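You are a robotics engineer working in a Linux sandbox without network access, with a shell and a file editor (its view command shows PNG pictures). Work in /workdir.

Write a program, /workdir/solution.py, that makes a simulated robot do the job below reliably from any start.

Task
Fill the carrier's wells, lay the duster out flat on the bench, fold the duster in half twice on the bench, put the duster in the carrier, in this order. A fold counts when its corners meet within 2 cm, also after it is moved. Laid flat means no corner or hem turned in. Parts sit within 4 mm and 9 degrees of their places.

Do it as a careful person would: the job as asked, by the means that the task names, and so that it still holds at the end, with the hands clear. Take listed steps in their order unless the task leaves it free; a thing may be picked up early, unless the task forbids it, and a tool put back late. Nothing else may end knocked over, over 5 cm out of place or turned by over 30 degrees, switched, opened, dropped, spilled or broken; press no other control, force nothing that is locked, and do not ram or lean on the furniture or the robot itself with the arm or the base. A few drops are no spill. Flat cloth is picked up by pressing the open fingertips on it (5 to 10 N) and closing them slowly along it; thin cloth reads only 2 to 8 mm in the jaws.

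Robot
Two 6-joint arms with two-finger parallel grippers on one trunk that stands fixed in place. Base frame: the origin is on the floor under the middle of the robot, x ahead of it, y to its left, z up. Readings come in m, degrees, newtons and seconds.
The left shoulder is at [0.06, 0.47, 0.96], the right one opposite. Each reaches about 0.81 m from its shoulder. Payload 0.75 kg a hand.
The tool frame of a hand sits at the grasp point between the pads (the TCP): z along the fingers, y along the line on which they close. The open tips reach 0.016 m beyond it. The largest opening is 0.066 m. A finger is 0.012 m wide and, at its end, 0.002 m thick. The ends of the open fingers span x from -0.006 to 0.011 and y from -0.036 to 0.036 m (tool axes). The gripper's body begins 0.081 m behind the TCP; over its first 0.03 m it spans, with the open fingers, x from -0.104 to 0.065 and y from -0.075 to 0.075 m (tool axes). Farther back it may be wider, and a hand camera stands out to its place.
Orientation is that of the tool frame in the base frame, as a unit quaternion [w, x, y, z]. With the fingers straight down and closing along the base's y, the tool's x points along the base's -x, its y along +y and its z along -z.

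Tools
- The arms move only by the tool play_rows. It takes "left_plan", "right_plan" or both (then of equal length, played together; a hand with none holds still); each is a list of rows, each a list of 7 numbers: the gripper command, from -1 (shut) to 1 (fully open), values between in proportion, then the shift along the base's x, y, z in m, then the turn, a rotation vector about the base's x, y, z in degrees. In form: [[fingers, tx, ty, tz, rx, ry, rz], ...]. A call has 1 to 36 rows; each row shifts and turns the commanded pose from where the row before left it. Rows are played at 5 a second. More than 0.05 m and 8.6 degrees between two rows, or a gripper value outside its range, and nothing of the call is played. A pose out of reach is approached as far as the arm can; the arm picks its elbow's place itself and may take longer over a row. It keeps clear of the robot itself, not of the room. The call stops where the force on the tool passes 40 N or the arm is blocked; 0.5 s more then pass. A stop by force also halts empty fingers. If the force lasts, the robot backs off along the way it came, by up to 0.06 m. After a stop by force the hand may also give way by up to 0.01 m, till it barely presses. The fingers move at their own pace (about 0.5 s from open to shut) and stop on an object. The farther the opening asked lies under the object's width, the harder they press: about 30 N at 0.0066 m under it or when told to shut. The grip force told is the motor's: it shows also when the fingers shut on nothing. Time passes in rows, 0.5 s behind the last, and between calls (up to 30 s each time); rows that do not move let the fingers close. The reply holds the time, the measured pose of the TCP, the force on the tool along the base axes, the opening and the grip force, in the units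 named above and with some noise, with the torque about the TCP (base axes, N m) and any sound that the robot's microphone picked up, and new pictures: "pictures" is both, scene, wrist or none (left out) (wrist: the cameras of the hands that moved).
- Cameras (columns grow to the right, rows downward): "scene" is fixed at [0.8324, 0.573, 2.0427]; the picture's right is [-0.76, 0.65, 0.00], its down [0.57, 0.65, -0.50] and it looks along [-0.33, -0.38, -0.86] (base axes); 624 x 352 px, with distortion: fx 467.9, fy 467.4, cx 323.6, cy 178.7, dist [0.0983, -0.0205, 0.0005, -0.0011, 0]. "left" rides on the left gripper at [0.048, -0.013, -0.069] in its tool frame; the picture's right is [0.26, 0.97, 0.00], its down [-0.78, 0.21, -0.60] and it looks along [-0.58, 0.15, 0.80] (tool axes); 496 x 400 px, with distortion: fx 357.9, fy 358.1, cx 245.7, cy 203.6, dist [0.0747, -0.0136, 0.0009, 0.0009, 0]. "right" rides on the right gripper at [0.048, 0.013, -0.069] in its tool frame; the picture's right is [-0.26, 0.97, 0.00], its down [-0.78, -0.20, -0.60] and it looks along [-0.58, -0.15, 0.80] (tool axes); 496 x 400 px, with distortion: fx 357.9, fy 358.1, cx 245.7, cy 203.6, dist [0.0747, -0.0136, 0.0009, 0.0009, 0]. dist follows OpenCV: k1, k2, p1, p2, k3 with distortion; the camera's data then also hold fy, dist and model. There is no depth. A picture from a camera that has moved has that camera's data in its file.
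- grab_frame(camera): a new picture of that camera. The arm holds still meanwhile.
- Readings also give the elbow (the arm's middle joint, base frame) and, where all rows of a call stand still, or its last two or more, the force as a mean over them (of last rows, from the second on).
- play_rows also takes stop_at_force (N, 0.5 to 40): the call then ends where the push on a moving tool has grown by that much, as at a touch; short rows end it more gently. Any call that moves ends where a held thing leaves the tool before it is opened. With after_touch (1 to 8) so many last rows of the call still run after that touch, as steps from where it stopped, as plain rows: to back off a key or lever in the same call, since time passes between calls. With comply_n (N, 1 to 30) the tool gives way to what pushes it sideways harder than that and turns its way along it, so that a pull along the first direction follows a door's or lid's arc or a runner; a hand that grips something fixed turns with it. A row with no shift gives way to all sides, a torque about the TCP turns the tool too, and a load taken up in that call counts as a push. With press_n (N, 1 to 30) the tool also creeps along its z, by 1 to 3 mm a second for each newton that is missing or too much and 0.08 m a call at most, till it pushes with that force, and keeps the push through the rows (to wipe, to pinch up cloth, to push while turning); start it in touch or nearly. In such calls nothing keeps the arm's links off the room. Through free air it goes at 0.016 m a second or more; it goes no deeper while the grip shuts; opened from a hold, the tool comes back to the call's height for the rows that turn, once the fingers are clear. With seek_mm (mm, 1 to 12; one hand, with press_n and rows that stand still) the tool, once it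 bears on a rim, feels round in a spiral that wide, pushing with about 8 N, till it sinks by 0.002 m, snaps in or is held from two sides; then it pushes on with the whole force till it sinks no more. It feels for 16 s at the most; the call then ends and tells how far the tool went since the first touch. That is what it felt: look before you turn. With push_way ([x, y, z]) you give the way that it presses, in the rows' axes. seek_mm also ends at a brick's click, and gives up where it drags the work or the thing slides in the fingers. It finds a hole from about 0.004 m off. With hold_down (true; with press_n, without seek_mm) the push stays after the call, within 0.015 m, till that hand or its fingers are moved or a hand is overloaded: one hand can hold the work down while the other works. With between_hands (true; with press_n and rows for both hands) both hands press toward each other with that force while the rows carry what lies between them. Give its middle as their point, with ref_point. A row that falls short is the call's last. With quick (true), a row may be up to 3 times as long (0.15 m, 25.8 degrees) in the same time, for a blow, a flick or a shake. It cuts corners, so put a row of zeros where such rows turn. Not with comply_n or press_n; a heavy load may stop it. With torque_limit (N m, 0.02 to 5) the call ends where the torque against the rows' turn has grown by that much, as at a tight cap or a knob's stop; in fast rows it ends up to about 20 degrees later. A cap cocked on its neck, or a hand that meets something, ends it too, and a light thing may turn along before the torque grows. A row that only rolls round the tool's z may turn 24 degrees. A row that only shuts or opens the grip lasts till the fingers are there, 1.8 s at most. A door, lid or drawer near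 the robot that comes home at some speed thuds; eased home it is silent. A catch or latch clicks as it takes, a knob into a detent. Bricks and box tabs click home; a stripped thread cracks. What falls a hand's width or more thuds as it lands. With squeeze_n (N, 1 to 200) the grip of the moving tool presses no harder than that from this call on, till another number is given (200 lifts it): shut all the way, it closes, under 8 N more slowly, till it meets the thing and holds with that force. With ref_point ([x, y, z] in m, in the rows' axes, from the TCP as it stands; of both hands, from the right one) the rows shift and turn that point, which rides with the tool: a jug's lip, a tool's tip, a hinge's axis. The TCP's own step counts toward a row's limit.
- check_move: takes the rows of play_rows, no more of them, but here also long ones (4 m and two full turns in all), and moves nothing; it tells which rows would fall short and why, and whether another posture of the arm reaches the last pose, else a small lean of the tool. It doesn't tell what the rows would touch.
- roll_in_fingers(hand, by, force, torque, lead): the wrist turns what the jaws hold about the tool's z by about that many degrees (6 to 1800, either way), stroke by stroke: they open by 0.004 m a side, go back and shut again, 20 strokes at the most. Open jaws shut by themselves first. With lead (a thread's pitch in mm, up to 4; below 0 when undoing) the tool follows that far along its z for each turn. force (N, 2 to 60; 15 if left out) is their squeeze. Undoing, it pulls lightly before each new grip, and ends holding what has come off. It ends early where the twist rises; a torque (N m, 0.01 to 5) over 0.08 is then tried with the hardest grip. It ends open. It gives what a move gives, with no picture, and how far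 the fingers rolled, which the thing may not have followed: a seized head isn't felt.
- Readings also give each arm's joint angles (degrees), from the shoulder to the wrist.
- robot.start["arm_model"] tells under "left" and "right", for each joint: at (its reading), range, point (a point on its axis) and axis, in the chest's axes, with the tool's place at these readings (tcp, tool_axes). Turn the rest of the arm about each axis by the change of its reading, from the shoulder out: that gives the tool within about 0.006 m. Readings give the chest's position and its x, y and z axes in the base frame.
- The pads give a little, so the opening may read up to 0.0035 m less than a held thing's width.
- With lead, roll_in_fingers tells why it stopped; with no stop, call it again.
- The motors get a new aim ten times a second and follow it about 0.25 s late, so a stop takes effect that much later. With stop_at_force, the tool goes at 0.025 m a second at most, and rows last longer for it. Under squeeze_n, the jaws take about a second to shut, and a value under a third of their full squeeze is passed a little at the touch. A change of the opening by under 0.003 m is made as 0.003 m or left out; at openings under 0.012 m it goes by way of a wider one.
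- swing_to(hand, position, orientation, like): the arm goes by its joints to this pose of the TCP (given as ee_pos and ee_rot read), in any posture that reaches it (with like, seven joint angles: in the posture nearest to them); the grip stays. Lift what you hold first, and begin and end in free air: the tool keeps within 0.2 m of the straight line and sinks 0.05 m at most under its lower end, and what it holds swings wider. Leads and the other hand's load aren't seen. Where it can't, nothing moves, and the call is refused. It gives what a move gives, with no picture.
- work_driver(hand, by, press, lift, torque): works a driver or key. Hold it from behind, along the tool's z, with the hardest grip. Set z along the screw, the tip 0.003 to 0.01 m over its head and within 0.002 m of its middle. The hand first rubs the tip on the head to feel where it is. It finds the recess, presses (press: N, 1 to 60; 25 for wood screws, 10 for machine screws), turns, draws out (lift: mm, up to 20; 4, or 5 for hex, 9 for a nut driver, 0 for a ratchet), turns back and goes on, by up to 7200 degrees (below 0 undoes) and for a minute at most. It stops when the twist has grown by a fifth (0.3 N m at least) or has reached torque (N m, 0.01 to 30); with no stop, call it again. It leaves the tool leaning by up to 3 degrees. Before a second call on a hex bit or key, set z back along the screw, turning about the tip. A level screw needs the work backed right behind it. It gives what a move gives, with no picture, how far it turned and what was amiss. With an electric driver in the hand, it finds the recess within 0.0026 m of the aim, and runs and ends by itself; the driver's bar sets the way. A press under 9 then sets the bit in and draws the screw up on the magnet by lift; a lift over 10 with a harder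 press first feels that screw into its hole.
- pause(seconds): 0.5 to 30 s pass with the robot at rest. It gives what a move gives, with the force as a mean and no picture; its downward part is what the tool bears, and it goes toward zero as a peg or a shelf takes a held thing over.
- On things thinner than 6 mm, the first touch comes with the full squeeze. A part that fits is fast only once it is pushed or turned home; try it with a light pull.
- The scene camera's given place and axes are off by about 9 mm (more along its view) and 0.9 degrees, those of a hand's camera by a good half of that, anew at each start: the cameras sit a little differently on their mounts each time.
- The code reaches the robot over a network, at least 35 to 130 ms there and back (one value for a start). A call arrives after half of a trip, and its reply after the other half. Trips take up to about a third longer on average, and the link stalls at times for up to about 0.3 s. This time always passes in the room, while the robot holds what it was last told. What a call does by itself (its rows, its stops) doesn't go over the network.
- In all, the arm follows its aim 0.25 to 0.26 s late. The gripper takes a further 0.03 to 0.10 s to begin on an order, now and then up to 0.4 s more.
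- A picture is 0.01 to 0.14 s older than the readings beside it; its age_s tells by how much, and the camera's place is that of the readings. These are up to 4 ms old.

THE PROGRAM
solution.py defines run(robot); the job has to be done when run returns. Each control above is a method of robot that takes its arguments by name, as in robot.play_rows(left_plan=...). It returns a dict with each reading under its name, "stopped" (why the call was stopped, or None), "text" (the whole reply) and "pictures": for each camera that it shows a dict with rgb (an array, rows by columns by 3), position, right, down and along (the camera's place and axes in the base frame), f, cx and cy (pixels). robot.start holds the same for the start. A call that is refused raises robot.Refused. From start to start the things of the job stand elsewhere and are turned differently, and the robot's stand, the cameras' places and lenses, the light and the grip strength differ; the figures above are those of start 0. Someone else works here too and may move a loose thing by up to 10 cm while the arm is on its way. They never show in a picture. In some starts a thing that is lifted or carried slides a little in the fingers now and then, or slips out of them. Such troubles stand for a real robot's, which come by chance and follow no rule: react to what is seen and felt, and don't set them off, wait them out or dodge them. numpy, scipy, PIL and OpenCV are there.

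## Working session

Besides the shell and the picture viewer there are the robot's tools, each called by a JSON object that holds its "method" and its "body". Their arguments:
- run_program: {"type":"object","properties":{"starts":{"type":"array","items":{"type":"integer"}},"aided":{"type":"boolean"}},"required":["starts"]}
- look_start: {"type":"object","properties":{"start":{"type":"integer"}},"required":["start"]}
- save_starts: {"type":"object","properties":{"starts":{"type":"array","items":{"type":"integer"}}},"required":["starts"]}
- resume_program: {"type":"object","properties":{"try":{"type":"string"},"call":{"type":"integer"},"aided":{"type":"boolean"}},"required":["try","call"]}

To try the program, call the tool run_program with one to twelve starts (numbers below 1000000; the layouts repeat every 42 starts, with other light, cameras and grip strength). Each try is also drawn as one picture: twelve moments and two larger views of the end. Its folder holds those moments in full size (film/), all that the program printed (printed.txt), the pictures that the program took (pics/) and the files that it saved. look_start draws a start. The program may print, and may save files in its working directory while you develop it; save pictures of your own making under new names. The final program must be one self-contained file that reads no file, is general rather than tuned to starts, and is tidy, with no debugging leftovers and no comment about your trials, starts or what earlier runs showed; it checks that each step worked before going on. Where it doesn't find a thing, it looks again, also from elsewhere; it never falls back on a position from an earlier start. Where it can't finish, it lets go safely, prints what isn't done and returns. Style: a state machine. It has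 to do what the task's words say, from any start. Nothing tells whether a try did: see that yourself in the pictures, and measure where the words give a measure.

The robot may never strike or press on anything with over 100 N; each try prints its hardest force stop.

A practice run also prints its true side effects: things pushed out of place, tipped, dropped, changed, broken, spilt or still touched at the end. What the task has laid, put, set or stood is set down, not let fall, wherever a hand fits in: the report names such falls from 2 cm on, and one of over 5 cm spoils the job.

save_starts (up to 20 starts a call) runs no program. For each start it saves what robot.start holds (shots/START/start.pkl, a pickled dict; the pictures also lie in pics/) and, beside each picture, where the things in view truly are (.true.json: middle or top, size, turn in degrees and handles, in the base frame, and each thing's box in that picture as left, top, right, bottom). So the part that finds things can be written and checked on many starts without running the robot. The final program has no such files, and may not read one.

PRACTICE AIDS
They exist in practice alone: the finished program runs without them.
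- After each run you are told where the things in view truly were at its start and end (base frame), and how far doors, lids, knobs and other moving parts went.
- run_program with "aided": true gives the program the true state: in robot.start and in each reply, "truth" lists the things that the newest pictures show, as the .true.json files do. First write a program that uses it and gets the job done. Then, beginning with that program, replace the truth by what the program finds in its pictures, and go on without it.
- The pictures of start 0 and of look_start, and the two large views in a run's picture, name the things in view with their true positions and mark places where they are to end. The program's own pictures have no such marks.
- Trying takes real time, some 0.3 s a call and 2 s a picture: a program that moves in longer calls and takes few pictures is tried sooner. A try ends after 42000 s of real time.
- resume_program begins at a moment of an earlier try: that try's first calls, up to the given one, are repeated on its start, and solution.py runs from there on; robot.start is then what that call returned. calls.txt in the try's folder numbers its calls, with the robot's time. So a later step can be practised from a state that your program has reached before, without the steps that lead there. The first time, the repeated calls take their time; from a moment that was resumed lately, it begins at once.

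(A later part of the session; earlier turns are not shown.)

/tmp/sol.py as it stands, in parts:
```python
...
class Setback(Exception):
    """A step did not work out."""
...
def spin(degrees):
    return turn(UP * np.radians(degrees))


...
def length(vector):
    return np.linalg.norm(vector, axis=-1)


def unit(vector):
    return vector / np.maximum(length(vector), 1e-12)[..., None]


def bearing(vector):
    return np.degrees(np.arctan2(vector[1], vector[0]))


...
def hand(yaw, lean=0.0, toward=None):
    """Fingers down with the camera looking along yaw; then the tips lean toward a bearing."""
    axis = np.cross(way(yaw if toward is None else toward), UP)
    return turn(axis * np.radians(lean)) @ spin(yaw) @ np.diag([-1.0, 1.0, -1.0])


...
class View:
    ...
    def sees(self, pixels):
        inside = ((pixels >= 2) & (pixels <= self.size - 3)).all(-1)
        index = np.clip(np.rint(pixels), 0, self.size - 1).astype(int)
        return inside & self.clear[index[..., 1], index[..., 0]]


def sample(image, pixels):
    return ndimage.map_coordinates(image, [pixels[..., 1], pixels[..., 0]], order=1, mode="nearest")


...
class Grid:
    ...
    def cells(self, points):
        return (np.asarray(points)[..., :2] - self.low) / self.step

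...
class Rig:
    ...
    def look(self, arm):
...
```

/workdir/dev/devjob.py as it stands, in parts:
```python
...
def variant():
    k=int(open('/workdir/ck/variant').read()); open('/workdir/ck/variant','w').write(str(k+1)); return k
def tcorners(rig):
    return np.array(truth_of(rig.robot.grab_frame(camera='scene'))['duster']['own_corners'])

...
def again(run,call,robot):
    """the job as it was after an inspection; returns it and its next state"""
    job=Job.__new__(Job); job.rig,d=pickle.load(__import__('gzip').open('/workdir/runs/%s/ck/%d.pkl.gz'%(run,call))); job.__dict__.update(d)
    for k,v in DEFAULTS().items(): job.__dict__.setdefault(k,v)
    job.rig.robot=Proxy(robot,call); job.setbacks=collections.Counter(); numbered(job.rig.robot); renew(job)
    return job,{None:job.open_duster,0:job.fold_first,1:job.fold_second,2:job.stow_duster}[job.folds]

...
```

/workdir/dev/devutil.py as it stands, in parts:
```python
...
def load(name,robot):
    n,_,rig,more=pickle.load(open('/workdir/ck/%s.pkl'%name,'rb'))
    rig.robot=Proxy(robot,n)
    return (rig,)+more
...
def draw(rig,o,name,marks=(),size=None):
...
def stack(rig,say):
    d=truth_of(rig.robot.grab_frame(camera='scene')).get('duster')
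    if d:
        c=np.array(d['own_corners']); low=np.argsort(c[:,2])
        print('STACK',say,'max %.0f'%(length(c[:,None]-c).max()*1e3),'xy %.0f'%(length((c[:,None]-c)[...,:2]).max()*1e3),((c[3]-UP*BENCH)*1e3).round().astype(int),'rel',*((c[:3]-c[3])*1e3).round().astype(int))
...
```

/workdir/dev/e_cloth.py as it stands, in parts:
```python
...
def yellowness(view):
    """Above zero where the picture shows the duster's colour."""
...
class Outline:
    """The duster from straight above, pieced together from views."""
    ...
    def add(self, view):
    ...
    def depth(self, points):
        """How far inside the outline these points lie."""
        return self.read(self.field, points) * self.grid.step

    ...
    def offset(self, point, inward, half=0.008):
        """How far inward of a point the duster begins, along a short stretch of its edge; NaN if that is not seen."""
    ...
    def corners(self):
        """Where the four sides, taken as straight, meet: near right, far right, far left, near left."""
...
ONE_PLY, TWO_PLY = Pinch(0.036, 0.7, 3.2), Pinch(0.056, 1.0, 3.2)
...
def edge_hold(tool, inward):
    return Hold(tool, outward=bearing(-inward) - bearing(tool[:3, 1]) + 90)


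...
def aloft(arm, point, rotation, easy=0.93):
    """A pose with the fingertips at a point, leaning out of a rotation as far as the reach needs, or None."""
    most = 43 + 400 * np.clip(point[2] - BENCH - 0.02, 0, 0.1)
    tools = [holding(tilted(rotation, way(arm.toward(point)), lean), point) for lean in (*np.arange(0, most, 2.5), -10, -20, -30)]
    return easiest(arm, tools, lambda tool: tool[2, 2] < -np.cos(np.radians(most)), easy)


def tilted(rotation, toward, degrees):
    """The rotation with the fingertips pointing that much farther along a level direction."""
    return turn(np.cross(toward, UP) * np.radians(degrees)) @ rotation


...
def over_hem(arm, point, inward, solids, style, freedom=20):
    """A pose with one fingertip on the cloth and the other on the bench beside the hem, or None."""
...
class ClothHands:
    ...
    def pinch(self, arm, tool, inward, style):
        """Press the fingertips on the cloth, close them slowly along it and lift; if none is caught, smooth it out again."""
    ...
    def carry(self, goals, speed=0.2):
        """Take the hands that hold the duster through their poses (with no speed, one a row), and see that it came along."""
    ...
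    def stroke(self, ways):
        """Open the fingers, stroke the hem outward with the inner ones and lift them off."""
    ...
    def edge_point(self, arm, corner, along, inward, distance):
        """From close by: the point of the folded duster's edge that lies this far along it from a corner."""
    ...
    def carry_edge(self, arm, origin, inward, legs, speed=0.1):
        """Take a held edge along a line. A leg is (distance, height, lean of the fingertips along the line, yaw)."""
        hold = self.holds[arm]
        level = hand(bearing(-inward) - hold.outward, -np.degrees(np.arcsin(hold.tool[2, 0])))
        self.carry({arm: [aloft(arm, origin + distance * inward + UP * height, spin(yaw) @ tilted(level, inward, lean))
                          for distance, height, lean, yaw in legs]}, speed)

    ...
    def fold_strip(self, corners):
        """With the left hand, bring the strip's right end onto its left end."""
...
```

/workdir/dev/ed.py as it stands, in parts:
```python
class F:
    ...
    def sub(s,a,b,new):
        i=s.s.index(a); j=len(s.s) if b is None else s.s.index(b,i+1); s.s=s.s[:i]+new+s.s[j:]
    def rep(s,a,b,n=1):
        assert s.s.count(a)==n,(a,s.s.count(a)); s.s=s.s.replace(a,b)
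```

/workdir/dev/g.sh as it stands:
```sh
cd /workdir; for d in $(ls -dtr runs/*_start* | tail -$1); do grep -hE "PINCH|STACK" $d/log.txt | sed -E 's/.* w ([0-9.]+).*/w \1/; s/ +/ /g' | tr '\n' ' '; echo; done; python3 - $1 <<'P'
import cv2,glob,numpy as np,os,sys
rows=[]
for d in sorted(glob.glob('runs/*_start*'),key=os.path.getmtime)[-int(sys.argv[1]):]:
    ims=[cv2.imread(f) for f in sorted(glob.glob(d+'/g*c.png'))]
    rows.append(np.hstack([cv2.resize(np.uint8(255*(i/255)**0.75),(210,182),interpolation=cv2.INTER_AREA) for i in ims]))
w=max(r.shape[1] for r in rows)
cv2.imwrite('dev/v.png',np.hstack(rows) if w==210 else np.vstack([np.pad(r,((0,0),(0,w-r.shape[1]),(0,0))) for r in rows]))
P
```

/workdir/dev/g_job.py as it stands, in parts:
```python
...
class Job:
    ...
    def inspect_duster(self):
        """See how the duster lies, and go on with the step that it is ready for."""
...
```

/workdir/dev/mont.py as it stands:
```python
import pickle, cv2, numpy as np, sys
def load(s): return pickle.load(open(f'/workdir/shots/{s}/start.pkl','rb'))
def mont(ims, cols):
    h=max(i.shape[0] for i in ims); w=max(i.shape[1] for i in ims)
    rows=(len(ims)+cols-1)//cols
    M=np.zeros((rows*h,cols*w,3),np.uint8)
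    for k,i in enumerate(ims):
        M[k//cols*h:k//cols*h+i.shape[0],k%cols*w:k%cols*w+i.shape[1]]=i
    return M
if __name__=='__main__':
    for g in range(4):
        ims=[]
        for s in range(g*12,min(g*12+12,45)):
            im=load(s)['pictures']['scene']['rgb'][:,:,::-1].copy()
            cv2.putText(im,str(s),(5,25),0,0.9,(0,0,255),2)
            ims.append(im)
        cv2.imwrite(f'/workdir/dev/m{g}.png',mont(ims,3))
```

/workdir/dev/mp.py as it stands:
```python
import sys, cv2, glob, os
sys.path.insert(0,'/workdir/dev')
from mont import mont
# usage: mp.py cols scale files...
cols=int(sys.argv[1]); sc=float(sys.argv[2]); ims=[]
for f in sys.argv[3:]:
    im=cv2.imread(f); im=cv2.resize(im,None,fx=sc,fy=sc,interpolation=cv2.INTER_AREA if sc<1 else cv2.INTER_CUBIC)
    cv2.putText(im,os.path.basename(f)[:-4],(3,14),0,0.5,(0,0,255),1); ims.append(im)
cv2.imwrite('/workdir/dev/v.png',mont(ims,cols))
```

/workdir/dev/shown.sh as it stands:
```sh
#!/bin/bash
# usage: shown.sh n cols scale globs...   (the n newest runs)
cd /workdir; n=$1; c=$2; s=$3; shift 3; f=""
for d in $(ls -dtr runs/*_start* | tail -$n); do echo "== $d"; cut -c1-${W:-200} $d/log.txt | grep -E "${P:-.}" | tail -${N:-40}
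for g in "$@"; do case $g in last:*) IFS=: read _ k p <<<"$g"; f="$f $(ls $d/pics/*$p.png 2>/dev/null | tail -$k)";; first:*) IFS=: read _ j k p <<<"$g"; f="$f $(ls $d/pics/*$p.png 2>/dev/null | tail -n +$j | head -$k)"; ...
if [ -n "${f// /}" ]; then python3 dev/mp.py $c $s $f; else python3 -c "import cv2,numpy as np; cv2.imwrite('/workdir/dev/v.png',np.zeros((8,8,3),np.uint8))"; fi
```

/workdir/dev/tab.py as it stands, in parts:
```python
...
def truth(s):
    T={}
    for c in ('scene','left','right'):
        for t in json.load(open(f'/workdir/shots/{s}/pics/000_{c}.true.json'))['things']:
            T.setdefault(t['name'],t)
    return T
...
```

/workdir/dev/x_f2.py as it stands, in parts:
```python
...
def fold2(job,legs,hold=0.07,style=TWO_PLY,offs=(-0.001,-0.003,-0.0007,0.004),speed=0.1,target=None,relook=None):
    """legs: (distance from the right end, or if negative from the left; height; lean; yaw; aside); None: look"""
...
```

{"method": "resume_program", "body": {"try": "166_start45", "call": 282, "aided": true}}

```text
start 45: the program ran to its end; ended at 491 s after 28 calls; force stops 0; side effects: none; picture: runs/172_start45/film.png
truly, at the start (base frame, m): screen spray middle [0.518, -0.439, 0.796], turned -95.0 degrees; contact cleaner middle [0.529, -0.309, 0.791], turned -95.0 degrees; dusting brush middle [0.539, -0.185, 0.784], turned -95.0 degrees; heat paste middle [0.513, -0.503, 0.767], turned -95.0 degrees; solder dispenser middle [0.523, -0.374, 0.775], turned -95.0 degrees; fuse pack middle [0.534, -0.244, 0.77], turned -95.0 degrees; duster middle [0.478, 0.113, 0.761], its own corners [[0.453, 0.121, 0.741], [0.393, 0.057, 0.761], [0.601, 0.076, 0.741], [0.523, 0.215, 0.742]], 24% lying open; carrier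 top [0.347, -0.264, 0.744], turned -95.0 degrees; house-call carrier middle [0.342, -0.329, 0.757], turned -95.0 degrees; long steel tray middle [0.526, -0.344, 0.746], turned -95.0 degrees
truly, at the end (base frame, m): screen spray middle [0.407, -0.414, 0.796], turned -54.0 degrees; contact cleaner middle [0.403, -0.477, 0.791], turned -119.0 degrees; dusting brush middle [0.339, -0.408, 0.784], turned -120.0 degrees; heat paste middle [0.335, -0.472, 0.767], turned 141.0 degrees; solder dispenser middle [0.27, -0.402, 0.775], turned -90.0 degrees; fuse pack middle [0.263, -0.464, 0.77], turned -95.0 degrees; duster middle [0.426, 0.286, 0.746], its own corners [[0.344, 0.357, 0.743], [0.355, 0.365, 0.753], [0.36, 0.368, 0.748], [0.345, 0.357, 0.741]], 26% lying open; bench top [0.535, -0.265, 0.74], turned -95.0 degrees; carrier top [0.348, -0.264, 0.744], turned -95.0 degrees; blue lead middle [0.464, 0.528, 0.743]; white lead middle [0.468, 0.583, 0.743]; blue plug middle [0.594, 0.518, 0.746], turned -95.0 degrees; white plug middle [0.602, 0.573, 0.746], turned -95.0 degrees; yellow lead middle [0.473, 0.638, 0.743]; yellow plug middle [0.598, 0.628, 0.746], turned -95.0 degrees
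```

{"method": "resume_program", "body": {"try": "166_start45", "call": 282, "aided": true}}

```text
start 45: the program ran to its end; ended at 490 s after 28 calls; force stops 0; side effects: none; picture: runs/173_start45/film.png
truly, at the start (base frame, m): screen spray middle [0.518, -0.439, 0.796], turned -95.0 degrees; contact cleaner middle [0.529, -0.309, 0.791], turned -95.0 degrees; dusting brush middle [0.539, -0.185, 0.784], turned -95.0 degrees; heat paste middle [0.513, -0.503, 0.767], turned -95.0 degrees; solder dispenser middle [0.523, -0.374, 0.775], turned -95.0 degrees; fuse pack middle [0.534, -0.244, 0.77], turned -95.0 degrees; duster middle [0.478, 0.113, 0.761], its own corners [[0.453, 0.121, 0.741], [0.393, 0.057, 0.761], [0.601, 0.076, 0.741], [0.523, 0.215, 0.742]], 24% lying open; carrier top [0.347, -0.264, 0.744], turned -95.0 degrees; house-call carrier middle [0.342, -0.329, 0.757], turned -95.0 degrees; long steel tray middle [0.526, -0.344, 0.746], turned -95.0 degrees
truly, at the end (base frame, m): screen spray middle [0.407, -0.414, 0.796], turned -54.0 degrees; contact cleaner middle [0.403, -0.477, 0.791], turned -119.0 degrees; dusting brush middle [0.339, -0.408, 0.784], turned -120.0 degrees; heat paste middle [0.335, -0.472, 0.767], turned 141.0 degrees; solder dispenser middle [0.27, -0.402, 0.775], turned -90.0 degrees; fuse pack middle [0.263, -0.464, 0.77], turned -95.0 degrees; duster middle [0.424, 0.287, 0.745], its own corners [[0.35, 0.368, 0.743], [0.357, 0.366, 0.754], [0.364, 0.37, 0.749], [0.351, 0.367, 0.741]], 26% lying open; bench top [0.535, -0.265, 0.74], turned -95.0 degrees; carrier top [0.348, -0.264, 0.744], turned -95.0 degrees; blue lead middle [0.464, 0.528, 0.743]; white lead middle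 [0.468, 0.583, 0.743]; blue plug middle [0.594, 0.518, 0.746], turned -95.0 degrees; white plug middle [0.602, 0.573, 0.746], turned -95.0 degrees; yellow lead middle [0.473, 0.638, 0.743]; yellow plug middle [0.598, 0.628, 0.746], turned -95.0 degrees
```

```bash
cd /workdir; dev/g.sh 2
```

```text
w 4.6 292 PINCHDRAG [ -5 -14] 294 PINCHDRAG [ -8 -19] 296 PINCHDRAG [ -8 -19] 298 PINCHDRAG [ -8 -19] 300 PINCHDRAG [ -8 -19] 303 PINCHDRAG [ -8 -19] 309 PINCHDRAG [ -9 -18] 310 STACK end max 20 xy 19 [345 357 1] rel [-1 0 2] [10 8 12] [15 11 7] 
w 4.6 292 PINCHDRAG [-2 -7] 294 PINCHDRAG [-3 -8] 296 PINCHDRAG [-3 -8] 298 PINCHDRAG [-3 -8] 300 PINCHDRAG [-2 -8] 303 PINCHDRAG [-2 -8] 309 PINCHDRAG [-3 -8] 310 STACK end max 16 xy 14 [351 367 1] rel [-1 1 2] [ 6 -1 13] [13 3 8] 
```

View /workdir/dev/v.png

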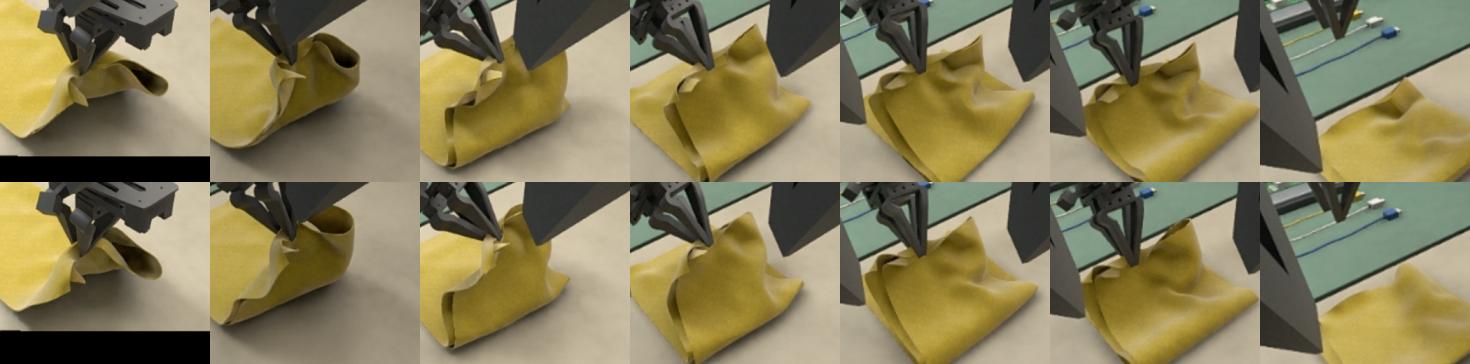

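```bash
cd /workdir; python3 dev/mp.py 4 0.75 runs/173_start45/g*L.png runs/172_start45/g*L.png
```

```text
(no output)
```

View /workdir/dev/v.png

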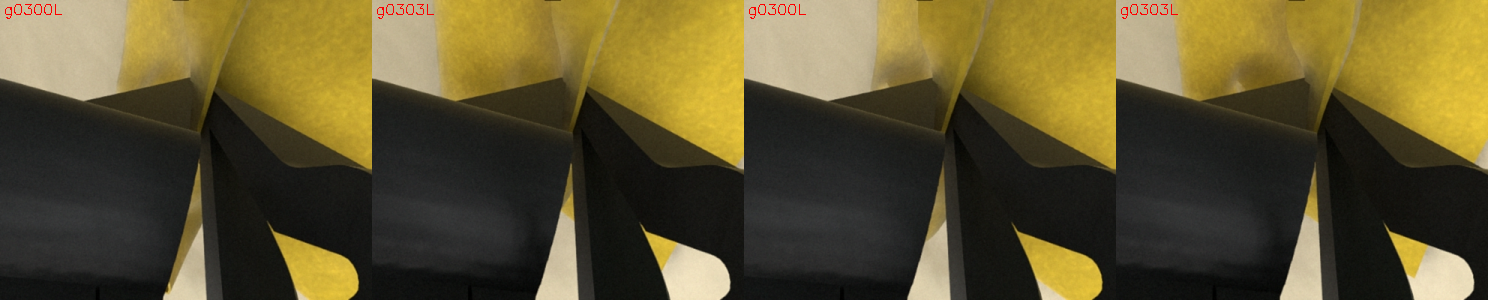

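```bash
cd /workdir/dev; echo 0 > ../ck/variant; cat > ../solution.py <<'E'
import sys; sys.path.insert(0,'/workdir/dev')
from x_f2 import *
@guarded
def run(robot):
    job,st=again('166_start45',282,robot); k=variant(); end=[[(-0.1,0.066,-40),(-0.072,0.052,-30)],[(-0.038,0.018,-30)]]
    if k==0: fold2(job,[[(0.065,0.04,0,0,0),(0.088,0.066,0,0,0.01)],[(0.125,0.082,-30,20,0.028)],[(0.17,0.086,-50,35,0.035)],[(-0.13,0.076,-50,20,0.018)]]+end,target=0.063)
    if k==1: fold2(job,[[(0.065,0.04,0,0,0),(0.08,0.064,0,0,0.0)],[(0.125,0.08,-30,20,0.02)],[(0.17,0.085,-50,35,0.025)],[(-0.13,0.076,-50,20,0.012)]]+end,target=0.063)
E
```

```text
(no output)
```

{"method": "resume_program", "body": {"try": "166_start45", "call": 282, "aided": true}}

```text
start 45: the program ran to its end; ended at 488 s after 24 calls; force stops 0; side effects: none; picture: runs/174_start45/film.png
truly, at the start (base frame, m): screen spray middle [0.518, -0.439, 0.796], turned -95.0 degrees; contact cleaner middle [0.529, -0.309, 0.791], turned -95.0 degrees; dusting brush middle [0.539, -0.185, 0.784], turned -95.0 degrees; heat paste middle [0.513, -0.503, 0.767], turned -95.0 degrees; solder dispenser middle [0.523, -0.374, 0.775], turned -95.0 degrees; fuse pack middle [0.534, -0.244, 0.77], turned -95.0 degrees; duster middle [0.478, 0.113, 0.761], its own corners [[0.453, 0.121, 0.741], [0.393, 0.057, 0.761], [0.601, 0.076, 0.741], [0.523, 0.215, 0.742]], 24% lying open; carrier top [0.347, -0.264, 0.744], turned -95.0 degrees; house-call carrier middle [0.342, -0.329, 0.757], turned -95.0 degrees; long steel tray middle [0.526, -0.344, 0.746], turned -95.0 degrees
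truly, at the end (base frame, m): screen spray middle [0.407, -0.414, 0.796], turned -54.0 degrees; contact cleaner middle [0.403, -0.477, 0.791], turned -119.0 degrees; dusting brush middle [0.339, -0.408, 0.784], turned -120.0 degrees; heat paste middle [0.335, -0.472, 0.767], turned 141.0 degrees; solder dispenser middle [0.27, -0.402, 0.775], turned -90.0 degrees; fuse pack middle [0.263, -0.464, 0.77], turned -95.0 degrees; duster middle [0.424, 0.288, 0.745], its own corners [[0.345, 0.36, 0.743], [0.35, 0.366, 0.753], [0.352, 0.367, 0.746], [0.346, 0.359, 0.741]], 26% lying open; bench top [0.535, -0.265, 0.74], turned -95.0 degrees; carrier top [0.348, -0.264, 0.744], turned -95.0 degrees; blue lead middle [0.464, 0.528, 0.743]; blue plug middle [0.333, 0.54, 0.746], turned -95.0 degrees; white lead middle [0.468, 0.583, 0.743]; blue plug middle [0.594, 0.518, 0.746], turned -95.0 degrees; white plug middle [0.602, 0.573, 0.746], turned -95.0 degrees; yellow lead middle [0.473, 0.638, 0.743]; yellow plug middle [0.598, 0.628, 0.746], turned -95.0 degrees
```

{"method": "resume_program", "body": {"try": "166_start45", "call": 282, "aided": true}}

```text
start 45: the program ran to its end; ended at 488 s after 24 calls; force stops 0; side effects: none; picture: runs/175_start45/film.png
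truly, at the start (base frame, m): screen spray middle [0.518, -0.439, 0.796], turned -95.0 degrees; contact cleaner middle [0.529, -0.309, 0.791], turned -95.0 degrees; dusting brush middle [0.539, -0.185, 0.784], turned -95.0 degrees; heat paste middle [0.513, -0.503, 0.767], turned -95.0 degrees; solder dispenser middle [0.523, -0.374, 0.775], turned -95.0 degrees; fuse pack middle [0.534, -0.244, 0.77], turned -95.0 degrees; duster middle [0.478, 0.113, 0.761], its own corners [[0.453, 0.121, 0.741], [0.393, 0.057, 0.761], [0.601, 0.076, 0.741], [0.523, 0.215, 0.742]], 24% lying open; carrier top [0.347, -0.264, 0.744], turned -95.0 degrees; house-call carrier middle [0.342, -0.329, 0.757], turned -95.0 degrees; long steel tray middle [0.526, -0.344, 0.746], turned -95.0 degrees
truly, at the end (base frame, m): screen spray middle [0.407, -0.414, 0.796], turned -54.0 degrees; contact cleaner middle [0.403, -0.477, 0.791], turned -119.0 degrees; dusting brush middle [0.339, -0.408, 0.784], turned -120.0 degrees; heat paste middle [0.335, -0.472, 0.767], turned 141.0 degrees; solder dispenser middle [0.27, -0.402, 0.775], turned -90.0 degrees; fuse pack middle [0.263, -0.464, 0.77], turned -95.0 degrees; duster middle [0.42, 0.285, 0.746], its own corners [[0.349, 0.365, 0.743], [0.353, 0.369, 0.754], [0.361, 0.372, 0.746], [0.35, 0.365, 0.741]], 25% lying open; bench top [0.535, -0.265, 0.74], turned -95.0 degrees; carrier top [0.348, -0.264, 0.744], turned -95.0 degrees; blue lead middle [0.464, 0.528, 0.743]; blue plug middle [0.333, 0.54, 0.746], turned -95.0 degrees; white lead middle [0.468, 0.583, 0.743]; blue plug middle [0.594, 0.518, 0.746], turned -95.0 degrees; white plug middle [0.602, 0.573, 0.746], turned -95.0 degrees; yellow lead middle [0.473, 0.638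, 0.743]; yellow plug middle [0.598, 0.628, 0.746], turned -95.0 degrees
```

```bash
cd /workdir; dev/g.sh 2
```

```text
w 4.6 292 PINCHDRAG [ -3 -12] 294 PINCHDRAG [ -7 -17] 296 PINCHDRAG [ -7 -17] 298 PINCHDRAG [ -7 -17] 300 PINCHDRAG [ -7 -17] 305 PINCHDRAG [ -8 -16] 306 STACK end max 14 xy 10 [346 359 1] rel [-1 1 2] [ 4 7 12] [6 8 5] 
w 5.6 292 PINCHDRAG [ -3 -11] 294 PINCHDRAG [ -3 -11] 296 PINCHDRAG [ -3 -11] 298 PINCHDRAG [ -3 -11] 300 PINCHDRAG [ -3 -11] 305 PINCHDRAG [ -4 -10] 306 STACK end max 14 xy 14 [350 365 1] rel [-1 0 2] [ 3 4 13] [11 7 5] 
```

View /workdir/dev/v.png

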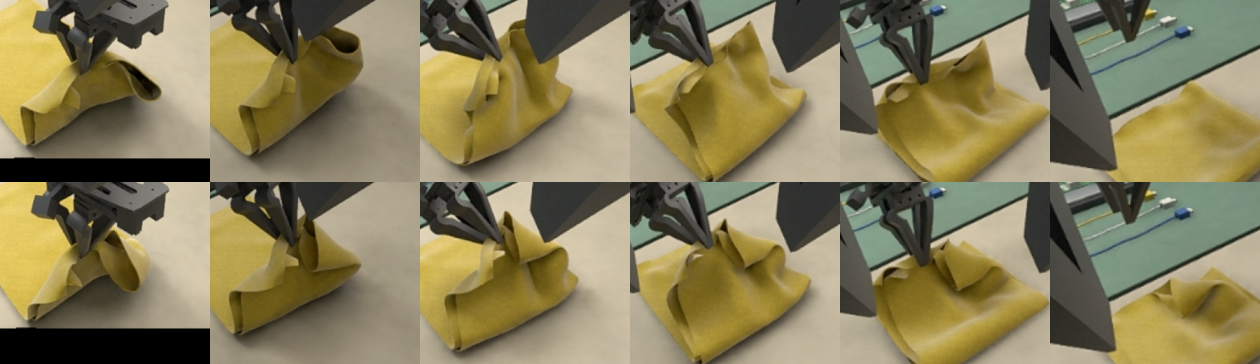

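```bash
cd /workdir/dev; cat t51.py; grep -n "def hook_outline" -A12 devutil.py; cat ed.py
```

```text
from replay import *
# all close views that show a stack of true corners
out=[]
for f in sorted(glob.glob('/workdir/runs/1[2-6]*/views/*.pkl')):
    v=pickle.load(open(f,'rb')); d=v.truth.get('duster')
    if not d or not (0.23<d['lies_open']<0.3 or 0.47<d['lies_open']<0.54) or v.width<0.05: continue
    c=np.array(d['own_corners']); D=length(c[:,None]-c)
    if np.sort(D,1)[:,1].max()>0.06 or (d['lies_open']<0.3 and D.max()>0.07): continue
    px=v.pixels(c); dist=length(c-v.eye)
    for i in range(4):
        grp=np.flatnonzero(D[i]<0.07)
        if i==grp[0] and 30<px[i,0]<466 and 30<px[i,1]<330 and dist[i]<0.33: out.append((f,grp,D[np.ix_(grp,grp)].max(),dist[i]))
pickle.dump(out,open('/workdir/ck/stacks.pkl','wb'))
print(len(out)); print(' '.join('%s/%s:%d:%.0f'%(f.split('/')[3][:3],f.split('/')[-1][:5],len(g),m*1e3) for f,g,m,d in out))
79:def hook_outline(Outline):
80-    _add=Outline.add
81-    def add(self,view):
82-        f,seen=self.grid.unwarp(view,view.rgb,self.height)
83-        if not hasattr(self,'rgb'): self.rgb=np.zeros(self.grid.shape+(3,),np.uint8)
84-        m=seen&~self.known; self.rgb[m]=np.clip(f[m],0,255)
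85-        return _add(self,view)
86-    Outline.add=add
87-
88-def stack(rig,say):
89-    d=truth_of(rig.robot.grab_frame(camera='scene')).get('duster')
90-    if d:
91-        c=np.array(d['own_corners']); low=np.argsort(c[:,2])
class F:
    def __init__(s,name): s.p='/workdir/dev/'+name+'.py'; s.s=open(s.p).read()
    def __enter__(s): return s
    def __exit__(s,e,*a):
        if e is None: open(s.p,'w').write(s.s)
    def sub(s,a,b,new):
        i=s.s.index(a); j=len(s.s) if b is None else s.s.index(b,i+1); s.s=s.s[:i]+new+s.s[j:]
    def rep(s,a,b,n=1):
        assert s.s.count(a)==n,(a,s.s.count(a)); s.s=s.s.replace(a,b)
```

```bash
cd /workdir/dev; cat > t56.py <<'E'
from devjob import *
import glob,gzip
out=[]
for f in sorted(glob.glob('/workdir/runs/*/ck/*.pkl.gz')):
    try: rig,d=pickle.load(gzip.open(f))
    except Exception as e: continue
    o=d['outline']
    if o is not None and 0.022<o.area<0.036 and o.depth(o.corners()).min()>-0.03 and hasattr(o,'rgb'): out.append((f,o))
pickle.dump(out,open('/workdir/ck/packets.pkl','wb')); print(len(out))
E
timeout 500 python3 t56.py; cat > t57.py <<'E'
from devjob import *
out=pickle.load(open('/workdir/ck/packets.pkl','rb')); T=[]
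for f,o in out:
    inner=o.field*o.grid.step>0.022
    c=o.creases[inner]
    m=o.grid.cells(o.middle).astype(int); im=o.rgb[m[0]-55:m[0]+55,m[1]-55:m[1]+55,::-1]; im=np.ascontiguousarray(cv2.resize(im,(165,165),interpolation=cv2.INTER_CUBIC)[::-1,::-1])
    s=(c>25).sum()
    cv2.putText(im,'%s/%s %d %.0f'%(f.split('/')[3][:3],f.split('/')[-1][:3],s,np.percentile(c,99)),(1,10),0,0.38,(255,0,0)); T.append((s,im))
T=[t[1] for t in sorted(T,key=lambda t:t[0])]; T+=[T[0]*0]*(-len(T)%8)
cv2.imwrite('v.png',np.vstack([np.hstack(T[i:i+8]) for i in range(0,len(T),8)]))
E
python3 t57.py
```

```text
50
```

View /workdir/dev/v.png

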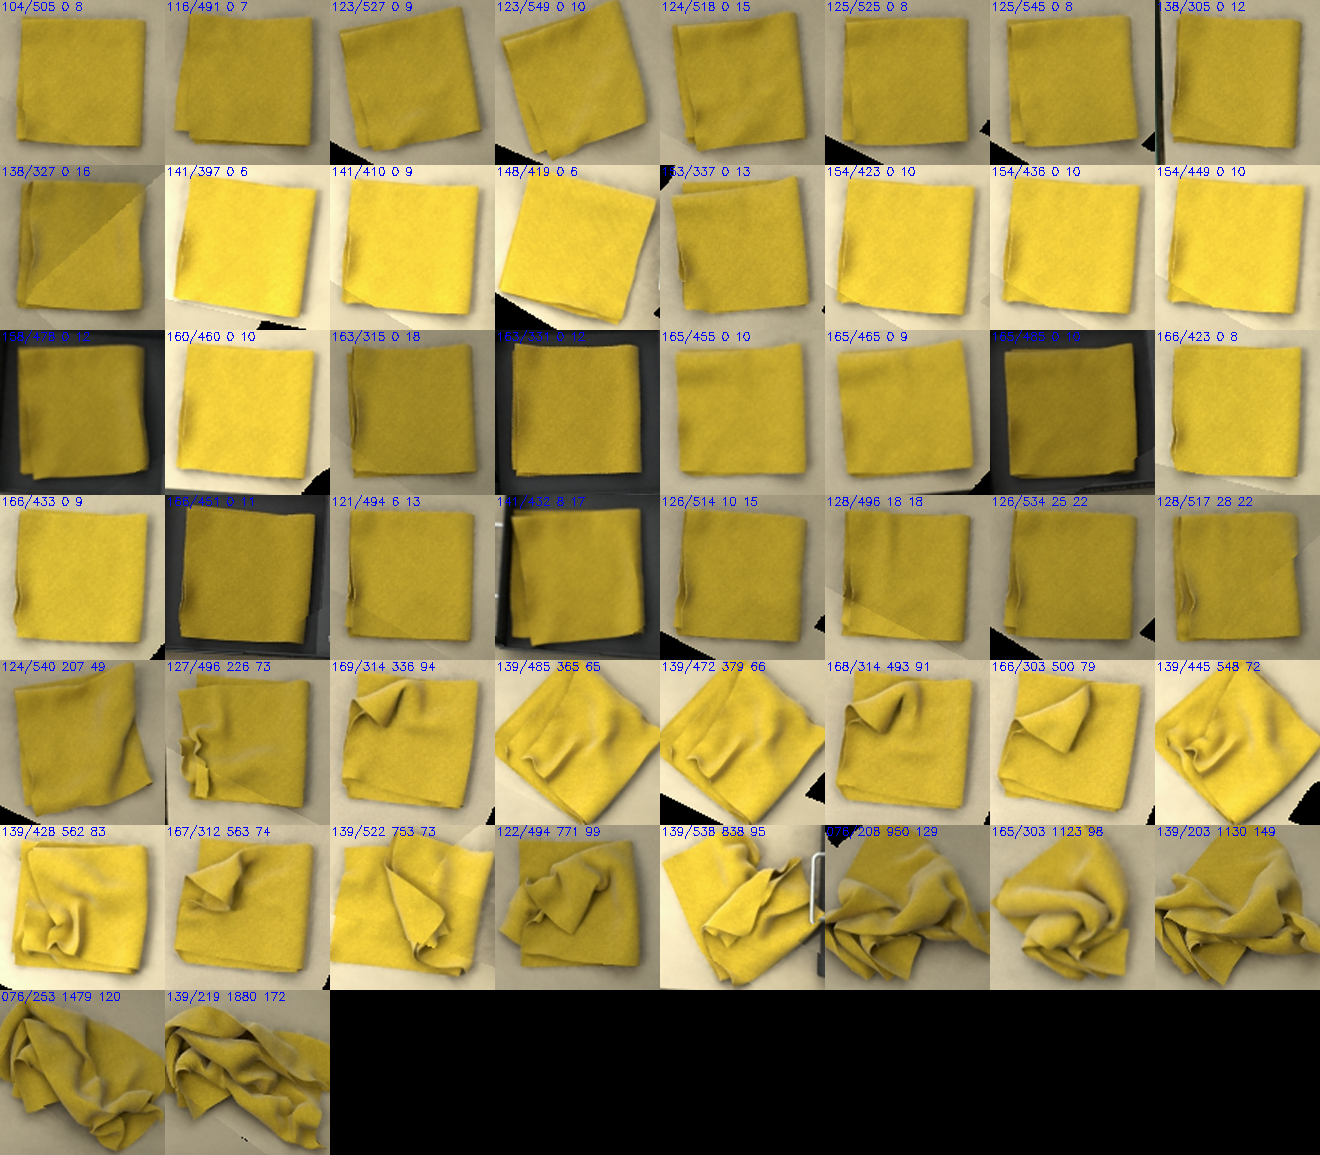

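```bash
cd /workdir/dev; cp e_cloth.py old/e_cloth_175.py; cat > /tmp/e.py <<'E'
from ed import F
with F('e_cloth') as f:
    f.rep('''    def read(self, raster, points):''','''    @property
    def rumpled(self):
        """The area that is sharply creased, away from the hems."""
        return ((self.creases > 25) & (self.field * self.grid.step > 0.022)).sum() * self.grid.step ** 2

    def read(self, raster, points):''')
    f.rep('''                return folds
        return None
''','''                return None if folds == 2 and self.rumpled > 4e-4 else folds
        return None
''')
    f.sub('    def take_edge(','    def strip_at_hand','''    def carry_edge(self, origin, along, legs, speed=0.1):
        """Take the strip's end along it. A leg is (distance, shift to the far side, height, lean along the strip, yaw)."""
        arm, hold = self.left, self.holds[self.left]
        level = hand(bearing(-along) - hold.outward, -np.degrees(np.arcsin(hold.tool[2, 0])))
        self.carry({arm: [aloft(arm, origin + distance * along + aside * np.cross(along, UP) + height * UP, spin(yaw) @ tilted(level, along, lean))
                          for distance, aside, height, lean, yaw in legs]}, speed)

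    def take_edge(self, point, along):
        """Pinch both layers at the strip's end, lift them and see that neither has stayed behind."""
        arm = self.left
        tool = over_hem(arm, point, along, self.solids, TWO_PLY)
        if not self.pinch(arm, tool, along, TWO_PLY):
            raise Setback("the fingers got no hold of the duster")
        self.holds[arm] = edge_hold(tool, along)
        self.carry_edge(point, along, [(0.078, 0.017, 0.067, 0, 0)], speed=0.09)
        view = self.rig.look(arm)
        pixels = view.pixels([point + inset * along + offset * np.cross(UP, along)
                              for inset in (0.008, 0.012, 0.016) for offset in np.arange(-0.06, 0.06, 0.003)])
        cloth = sample(yellowness(view), pixels[view.sees(pixels)]) > 0
        print('   BEHIND', cloth.sum(), len(cloth))  # DEV
        if cloth.sum() > 0.4 * len(cloth) + 2:
            raise Setback("the fingers did not get both layers")

''')
    f.sub('    def fold_strip(','    # -------- putting the folded','''    def fold_strip(self, corners):
        """With the left hand, bring the strip's right end onto its left end. A swerve brings the loose far corner round."""
        arm, along = self.left, unit(corners[3] - corners[0])
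        ahead = np.cross(along, UP)
        left = self.edge_point(arm, corners[3], ahead, -along, 0.063)
        right = self.edge_point(arm, corners[0], ahead, along, 0.07)
        self.take_edge(right, along)
        self.carry_edge(right, along, [(0.12, 0.035, 0.083, -30, 20), (0.17, 0.04, 0.086, -50, 33)])
        self.carry_edge(left, along, [(-0.135, 0.02, 0.077, -50, 20), (-0.11, 0.003, 0.069, -42, 3), (-0.09, 0, 0.06, -33, 0)])
        dragged = Outline(left, 0.12, 0.001).add(self.rig.look(arm)).offset(left + 0.02 * ahead, -along)
        draw(self.rig, Outline(left, 0.12, 0.001).add(self.rig.look(arm)), 'drag', [left + 0.02 * ahead]); print('   DRAGGED', dragged, left)  # DEV
        left = left - (along + 0.3 * ahead) * (dragged if -0.005 < dragged < 0.03 else 0.012)
        self.carry_edge(left, along, [(-0.066, 0, 0.05, -30, 0), (-0.034, 0, 0.018, -30, 0)], speed=0.05)
        self.stroke({arm: along})
        self.holds.clear()

''')
E
PYTHONPATH=. python3 /tmp/e.py; cat > ../solution.py <<'E'
import sys; sys.path.insert(0,'/workdir/dev')
from devjob import *
@guarded
def run(robot):
    job,st=again('166_start45',282,robot); print('STACK0',tcorners(job.rig)[3]); st(); stack(job.rig,'end'); job.inspect_duster()
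E
cat q.sh s.sh
```

```text
# compact log of the last n runs
for d in $(ls -dtr /workdir/runs/*_start* | tail -${1:-1}); do echo; echo "== $(basename $d)"; grep -E 'STOP|#|TRUE|: [a-z]|one:|Done|CHOICE|GATHER|STATE|SPREAD|LAY|SWING|PINCH' $d/log.txt | sed -E 's/pairs\(01 12 23 30 02 13\)//; s/ +/ /g; s/\. / /g; s/\.\]/]/g; s/\[ /[/g; s/^[0-9]+ PINCH (.*) t=.* lean ([0-9]+) .* w ([0-9.-]+).*/\1\2:\3/; s/^[0-9]+ TRUE open ([0-9.]+) top [0-9.]+/\1/; s/^([0-9]+) STATE folds (.*)/=> \2 #\1@/; s/^[0-9]+ CHOICE ([0-9.inf-]+).*array.*/c\1drag/; s/^[0-9]+ CHOICE ([0-9.inf-]+).*/c\1/; s/^[0-9]+ SPREAD . /s/; s/^[0-9]+ (LAY|SWING) span 0(.[0-9]+) (release at|reach) 0(.[0-9]{2}).*/\1\2,\4/; s/^[0-9]+ STOP.*as much as was asked.*//' | cut -c1-${W:-100} | tr '\n' ' ' | tr '@' '\n' | sed 's/  */ /g' | tail -${N:-24}; done
P=${P:-'STACK|STOP|#|TRUE|: [a-z]|one:|Done|CHOICE|CORNER|GATHER|STATE|SPREAD|LAY|SWING|PINCH'} W=${W:-125} N=${N:-60} /workdir/dev/shown.sh ${1:-1} ${2:-5} ${3:-0.6} 'top_*.png' 'g*c.png' | sed 's/pairs(01 12 23 30 02 13)//; s/  */ /g; s/ tip .* lean/ lean/; s/ str .*w / w /; s/\. / /g; s/\.]/]/g'
```

{"method": "resume_program", "body": {"try": "166_start45", "call": 282, "aided": true}}

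```text
start 45: the program ran to its end; ended at 493 s after 24 calls; force stops 0; side effects: none; picture: runs/176_start45/film.png
truly, at the start (base frame, m): screen spray middle [0.518, -0.439, 0.796], turned -95.0 degrees; contact cleaner middle [0.529, -0.309, 0.791], turned -95.0 degrees; dusting brush middle [0.539, -0.185, 0.784], turned -95.0 degrees; heat paste middle [0.513, -0.503, 0.767], turned -95.0 degrees; solder dispenser middle [0.523, -0.374, 0.775], turned -95.0 degrees; fuse pack middle [0.534, -0.244, 0.77], turned -95.0 degrees; duster middle [0.478, 0.113, 0.761], its own corners [[0.453, 0.121, 0.741], [0.393, 0.057, 0.761], [0.601, 0.076, 0.741], [0.523, 0.215, 0.742]], 24% lying open; carrier top [0.347, -0.264, 0.744], turned -95.0 degrees; house-call carrier middle [0.342, -0.329, 0.757], turned -95.0 degrees; long steel tray middle [0.526, -0.344, 0.746], turned -95.0 degrees
truly, at the end (base frame, m): screen spray middle [0.407, -0.414, 0.796], turned -54.0 degrees; contact cleaner middle [0.403, -0.477, 0.791], turned -119.0 degrees; dusting brush middle [0.339, -0.408, 0.784], turned -120.0 degrees; heat paste middle [0.335, -0.472, 0.767], turned 141.0 degrees; solder dispenser middle [0.27, -0.402, 0.775], turned -90.0 degrees; fuse pack middle [0.263, -0.464, 0.77], turned -95.0 degrees; duster middle [0.421, 0.278, 0.747], its own corners [[0.346, 0.353, 0.743], [0.351, 0.346, 0.744], [0.353, 0.358, 0.762], [0.347, 0.352, 0.741]], 25% lying open; bench top [0.535, -0.265, 0.74], turned -95.0 degrees; carrier top [0.348, -0.264, 0.744], turned -95.0 degrees; house-call carrier middle [0.342, -0.329, 0.757], turned -95.0 degrees; folded blue t-shirt middle [0.382, -0.738, 0.769], turned -94.0 degrees; folded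 blue t-shirt middle [0.388, -0.746, 0.749], turned -96.0 degrees; long steel tray middle [0.526, -0.344, 0.746], turned -95.0 degrees; blue plug middle [0.333, 0.54, 0.746], turned -95.0 degrees
```

```bash
cd /workdir; grep -hE "STACK|DRAGGED|BEHIND|SPREAD|SHAPE|STATE|PINCH|CRASH|: " runs/176*/log.txt | cut -c1-170; dev/s.sh 1 4 0.9
```

```text
283 STACK0 [0.354 0.375 0.741]
293    PINCH l t=469 tip [0.392 0.07  0.762] lean 3 str 0.87 F [ 0.   0.1 -3.1] w 3.3  
295    BEHIND 0 45
299    DRAGGED nan [0.4256 0.3656 0.74  ]
304 STACK end max 23 xy 12 [347 352   1] rel [-1  1  2] [ 4 -6  3] [ 6  6 21]
306    SHAPE area 0.0284 sides [174. 150. 173. 180.] corners [-10.  -3.  -0. -14.] strays [-4. -2. -7. -9.] [2. 6. 5. 3.] at [0.3464 0.1855]
306 STATE folds None t=493
== runs/176_start45
283 STACK0 [0.354 0.375 0.741]
293 PINCH l t=469 lean 3 w 3.3 
304 STACK end max 23 xy 12 [347 352 1] rel [-1 1 2] [ 4 -6 3] [ 6 6 21]
306 TRUE open 0.25 top 0.772 [ 9 22 23 2 21 8] z [ 3 4 22 1]
306 STATE folds None t=493
```

View /workdir/dev/v.png

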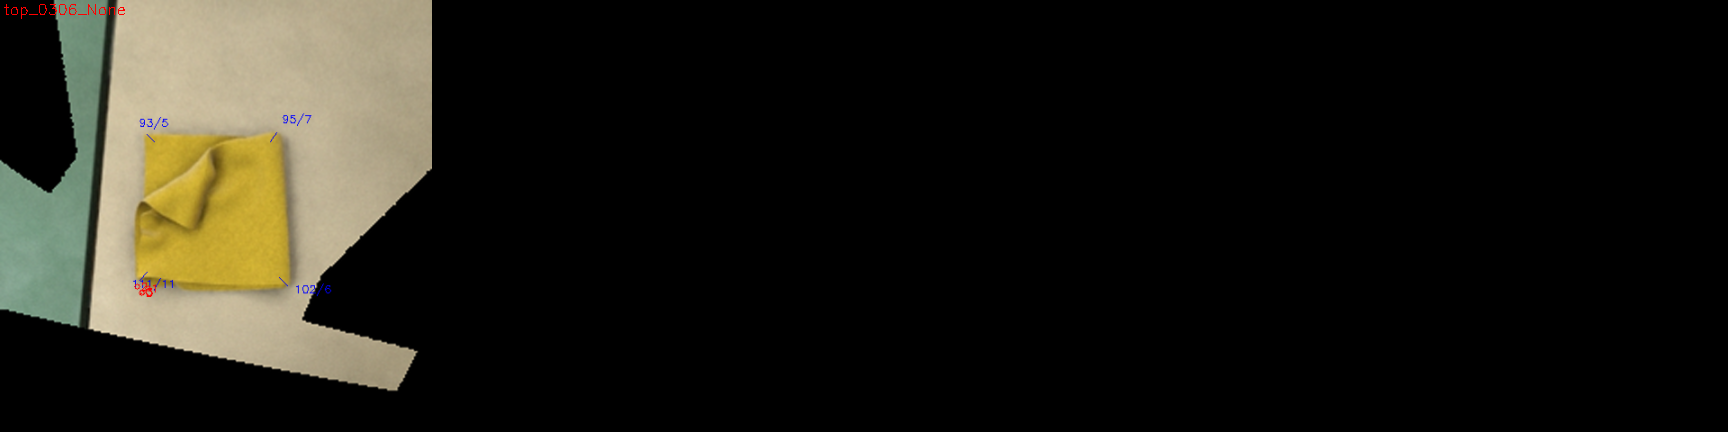

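```bash
cd /workdir/dev; cat > t58.py <<'E'
from replay import *
for r in sorted(glob.glob('/workdir/runs/1[2-7]*')):
    prev=None; out=[]
    for f in sorted(glob.glob(r+'/views/*.pkl')):
        v=pickle.load(open(f,'rb')); d=v.truth.get('duster')
        if not d: continue
        c=np.array(d['own_corners'])
        if v.width>0.05 and 0.47<d['lies_open']<0.54 and np.sort(length(c[:,None]-c),1)[:,1].max()<0.04: prev=c,d
        elif v.width>0.05 and d['lies_open']<0.32 and prev is not None:
            p,e=prev; i=np.argsort(-p[:,1])[:2]; i=i[p[i,2].argmin()]; j=np.argsort(p[:,1])[:2]; j=j[np.argsort(p[j,2])]
            print(r[14:],'strip top',e['top_z'],'c',p[i,:2],'right pair',((p[j[1]]-p[j[0]])*1e3).round(),'drag',((c[i]-p[i])[:2]*1e3).round(),'packet top',d['top_z'],'max %.0f'%(1e3*length(c[:,None]-c).max())); prev=None
        elif v.width>0.05: prev=None
E
timeout 560 python3 t58.py | sed 's/  */ /g'
```

```text
121_start13 strip top 0.754 c [0.287 0.319] right pair [7. 3. 9.] drag [ -7. -50.] packet top 0.762 max 19
122_start13 strip top 0.752 c [0.288 0.3 ] right pair [ 4. -1. 9.] drag [ -7. -20.] packet top 0.779 max 59
127_start13 strip top 0.754 c [0.296 0.354] right pair [ 9. 5. 13.] drag [ 2. -3.] packet top 0.768 max 34
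128_start13 strip top 0.752 c [0.293 0.357] right pair [ 9. 2. 11.] drag [ 0. -3.] packet top 0.764 max 19
138_start13 strip top 0.754 c [0.302 0.374] right pair [5. 3. 1.] drag [-1. -6.] packet top 0.759 max 15
139_start21 strip top 0.757 c [0.351 0.392] right pair [14. 11. 0.] drag [-2. -9.] packet top 0.769 max 56
141_start21 strip top 0.751 c [0.319 0.397] right pair [5. 5. 8.] drag [-1. -6.] packet top 0.76 max 8
153_start34 strip top 0.757 c [0.3 0.345] right pair [ -8. -12. 1.] drag [ -1. -10.] packet top 0.764 max 20
165_start0 strip top 0.758 c [0.314 0.393] right pair [-3. 14. 9.] drag [-2. -5.] packet top 0.76 max 16
166_start45 strip top 0.758 c [0.354 0.375] right pair [ 0. -16. 4.] drag [-2. -3.] packet top 0.776 max 26
166_start46 strip top 0.754 c [0.32 0.38] right pair [-17. -8. 1.] drag [-1. -5.] packet top 0.76 max 15
167_start45 strip top 0.758 c [0.354 0.375] right pair [ 0. -16. 4.] drag [ -2. -18.] packet top 0.783 max 27
168_start45 strip top 0.758 c [0.354 0.375] right pair [ 0. -16. 4.] drag [-3. -8.] packet top 0.773 max 17
169_start45 strip top 0.758 c [0.354 0.375] right pair [ 0. -16. 4.] drag [ -2. -10.] packet top 0.773 max 28
176_start45 strip top 0.758 c [0.354 0.375] right pair [ 0. -16. 4.] drag [ -7. -23.] packet top 0.772 max 23
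```

```bash
cd /workdir/dev; sed -n '/^def hand(/,/^def /p;/^def holding/,/^def /p' a_core.py; grep -n "def viewpoint" -A14 *.py | grep -v old | head -20; grep -n "    def move" -A32 a_core.py
```

```text
def hand(yaw, lean=0.0, toward=None):
    """Fingers down with the camera looking along yaw; then the tips lean toward a bearing."""
    axis = np.cross(way(yaw if toward is None else toward), UP)
    return turn(axis * np.radians(lean)) @ spin(yaw) @ np.diag([-1.0, 1.0, -1.0])


def holding(rotation, point, local=TIP):
def holding(rotation, point, local=TIP):
    """The tool pose that brings a point of the tool to a point in the room."""
    return pose(rotation, np.asarray(point, float) - rotation @ local)


def between(first, last, count):
d_setup.py:21:def viewpoint(arm, point, distance, yaw=0.0, lean=0.0, sway=0.0, floor=BENCH + 0.15, spot=(0.0, -0.1)):
d_setup.py-22-    """A pose within reach that shows the point, as near as may be to the one asked for."""
d_setup.py-23-    toward = arm.toward(point)
d_setup.py-24-    for more in range(0, 70, 4):
d_setup.py-25-        for sign in (1, -1):
d_setup.py-26-            for farther in (0.0, 0.04, 0.08, 0.12, 0.18):
d_setup.py-27-                rotation = turn(way(toward) * np.radians(sway)) @ hand(toward + yaw, lean + sign * more, toward)
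d_setup.py-28-                tool = arm.aiming(rotation, point, distance + farther, spot)
d_setup.py-29-                if tool[2, 3] > floor and rotation[2, 2] < -0.6 and arm.reaches(tool):
d_setup.py-30-                    return tool
d_setup.py-31-    raise Setback("no pose shows that place")
d_setup.py-32-
d_setup.py-33-
d_setup.py-34-def calibrate_fingers(rig, calibration, arm):
d_setup.py-35-    """Find the camera's place on the hand, from the fingertips against the bare bench."""
575:    def move(self, goals, speed=0.15, **options):
576-        """Take each arm along straight lines through its poses, all in step."""
577-        goals = {arm: way_ if isinstance(way_, list) else [way_] for arm, way_ in goals.items()}
578-        paths, joints = {arm: [] for arm in goals}, {arm: arm.joints for arm in goals}
579-        for leg in zip(*goals.values()):
580-            routes = {arm: arm.route(joints[arm], goal) for arm, goal in zip(goals, leg)}
581-            count = 1
582-            for arm, route in routes.items():
583-                tools = [arm.tool_at(j) for j in route]
584-                steps = np.array([gap(a, b) for a, b in zip(tools, tools[1:])])
585-                need = np.maximum(length(steps[:, 3:]) / min(speed / 5, 0.042), length(steps[:, :3]) / np.radians(7))
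586-                count = max(count, int(np.ceil(need.max() * len(need))))
587-            for arm, route in routes.items():
588-                shares = np.arange(1, count + 1) / count * (len(route) - 1)
589-                along = np.array([np.interp(shares, np.arange(len(route)), column) for column in route.T]).T
590-                paths[arm] += [arm.tool_at(j) for j in along]
591-                joints[arm] = route[-1]
592-        return self.play(paths, **options)
593-
594-    def settle(self, goals, within=0.001, tries=5):
595-        """Correct what friction and sag have left."""
596-        for _ in range(tries):
597-            misses = [gap(arm.tool, goal) for arm, goal in goals.items()]
598-            if all(length(m[3:]) < within and length(m[:3]) < within * 8 for m in misses):
599-                return
600-            if self.play({arm: [goal, None] for arm, goal in goals.items()}):
601-                return
602-
603-    def set_grip(self, arm, width, **options):
604-        self.play({arm: [None] * 3}, {arm: order(width)}, **options)
605-
606-    def look(self, arm):
607-        reply = self.robot.play_rows(**{arm.side + "_plan": [[arm.grip, 0, 0, 0, 0, 0, 0]]}, pictures="wrist")
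```

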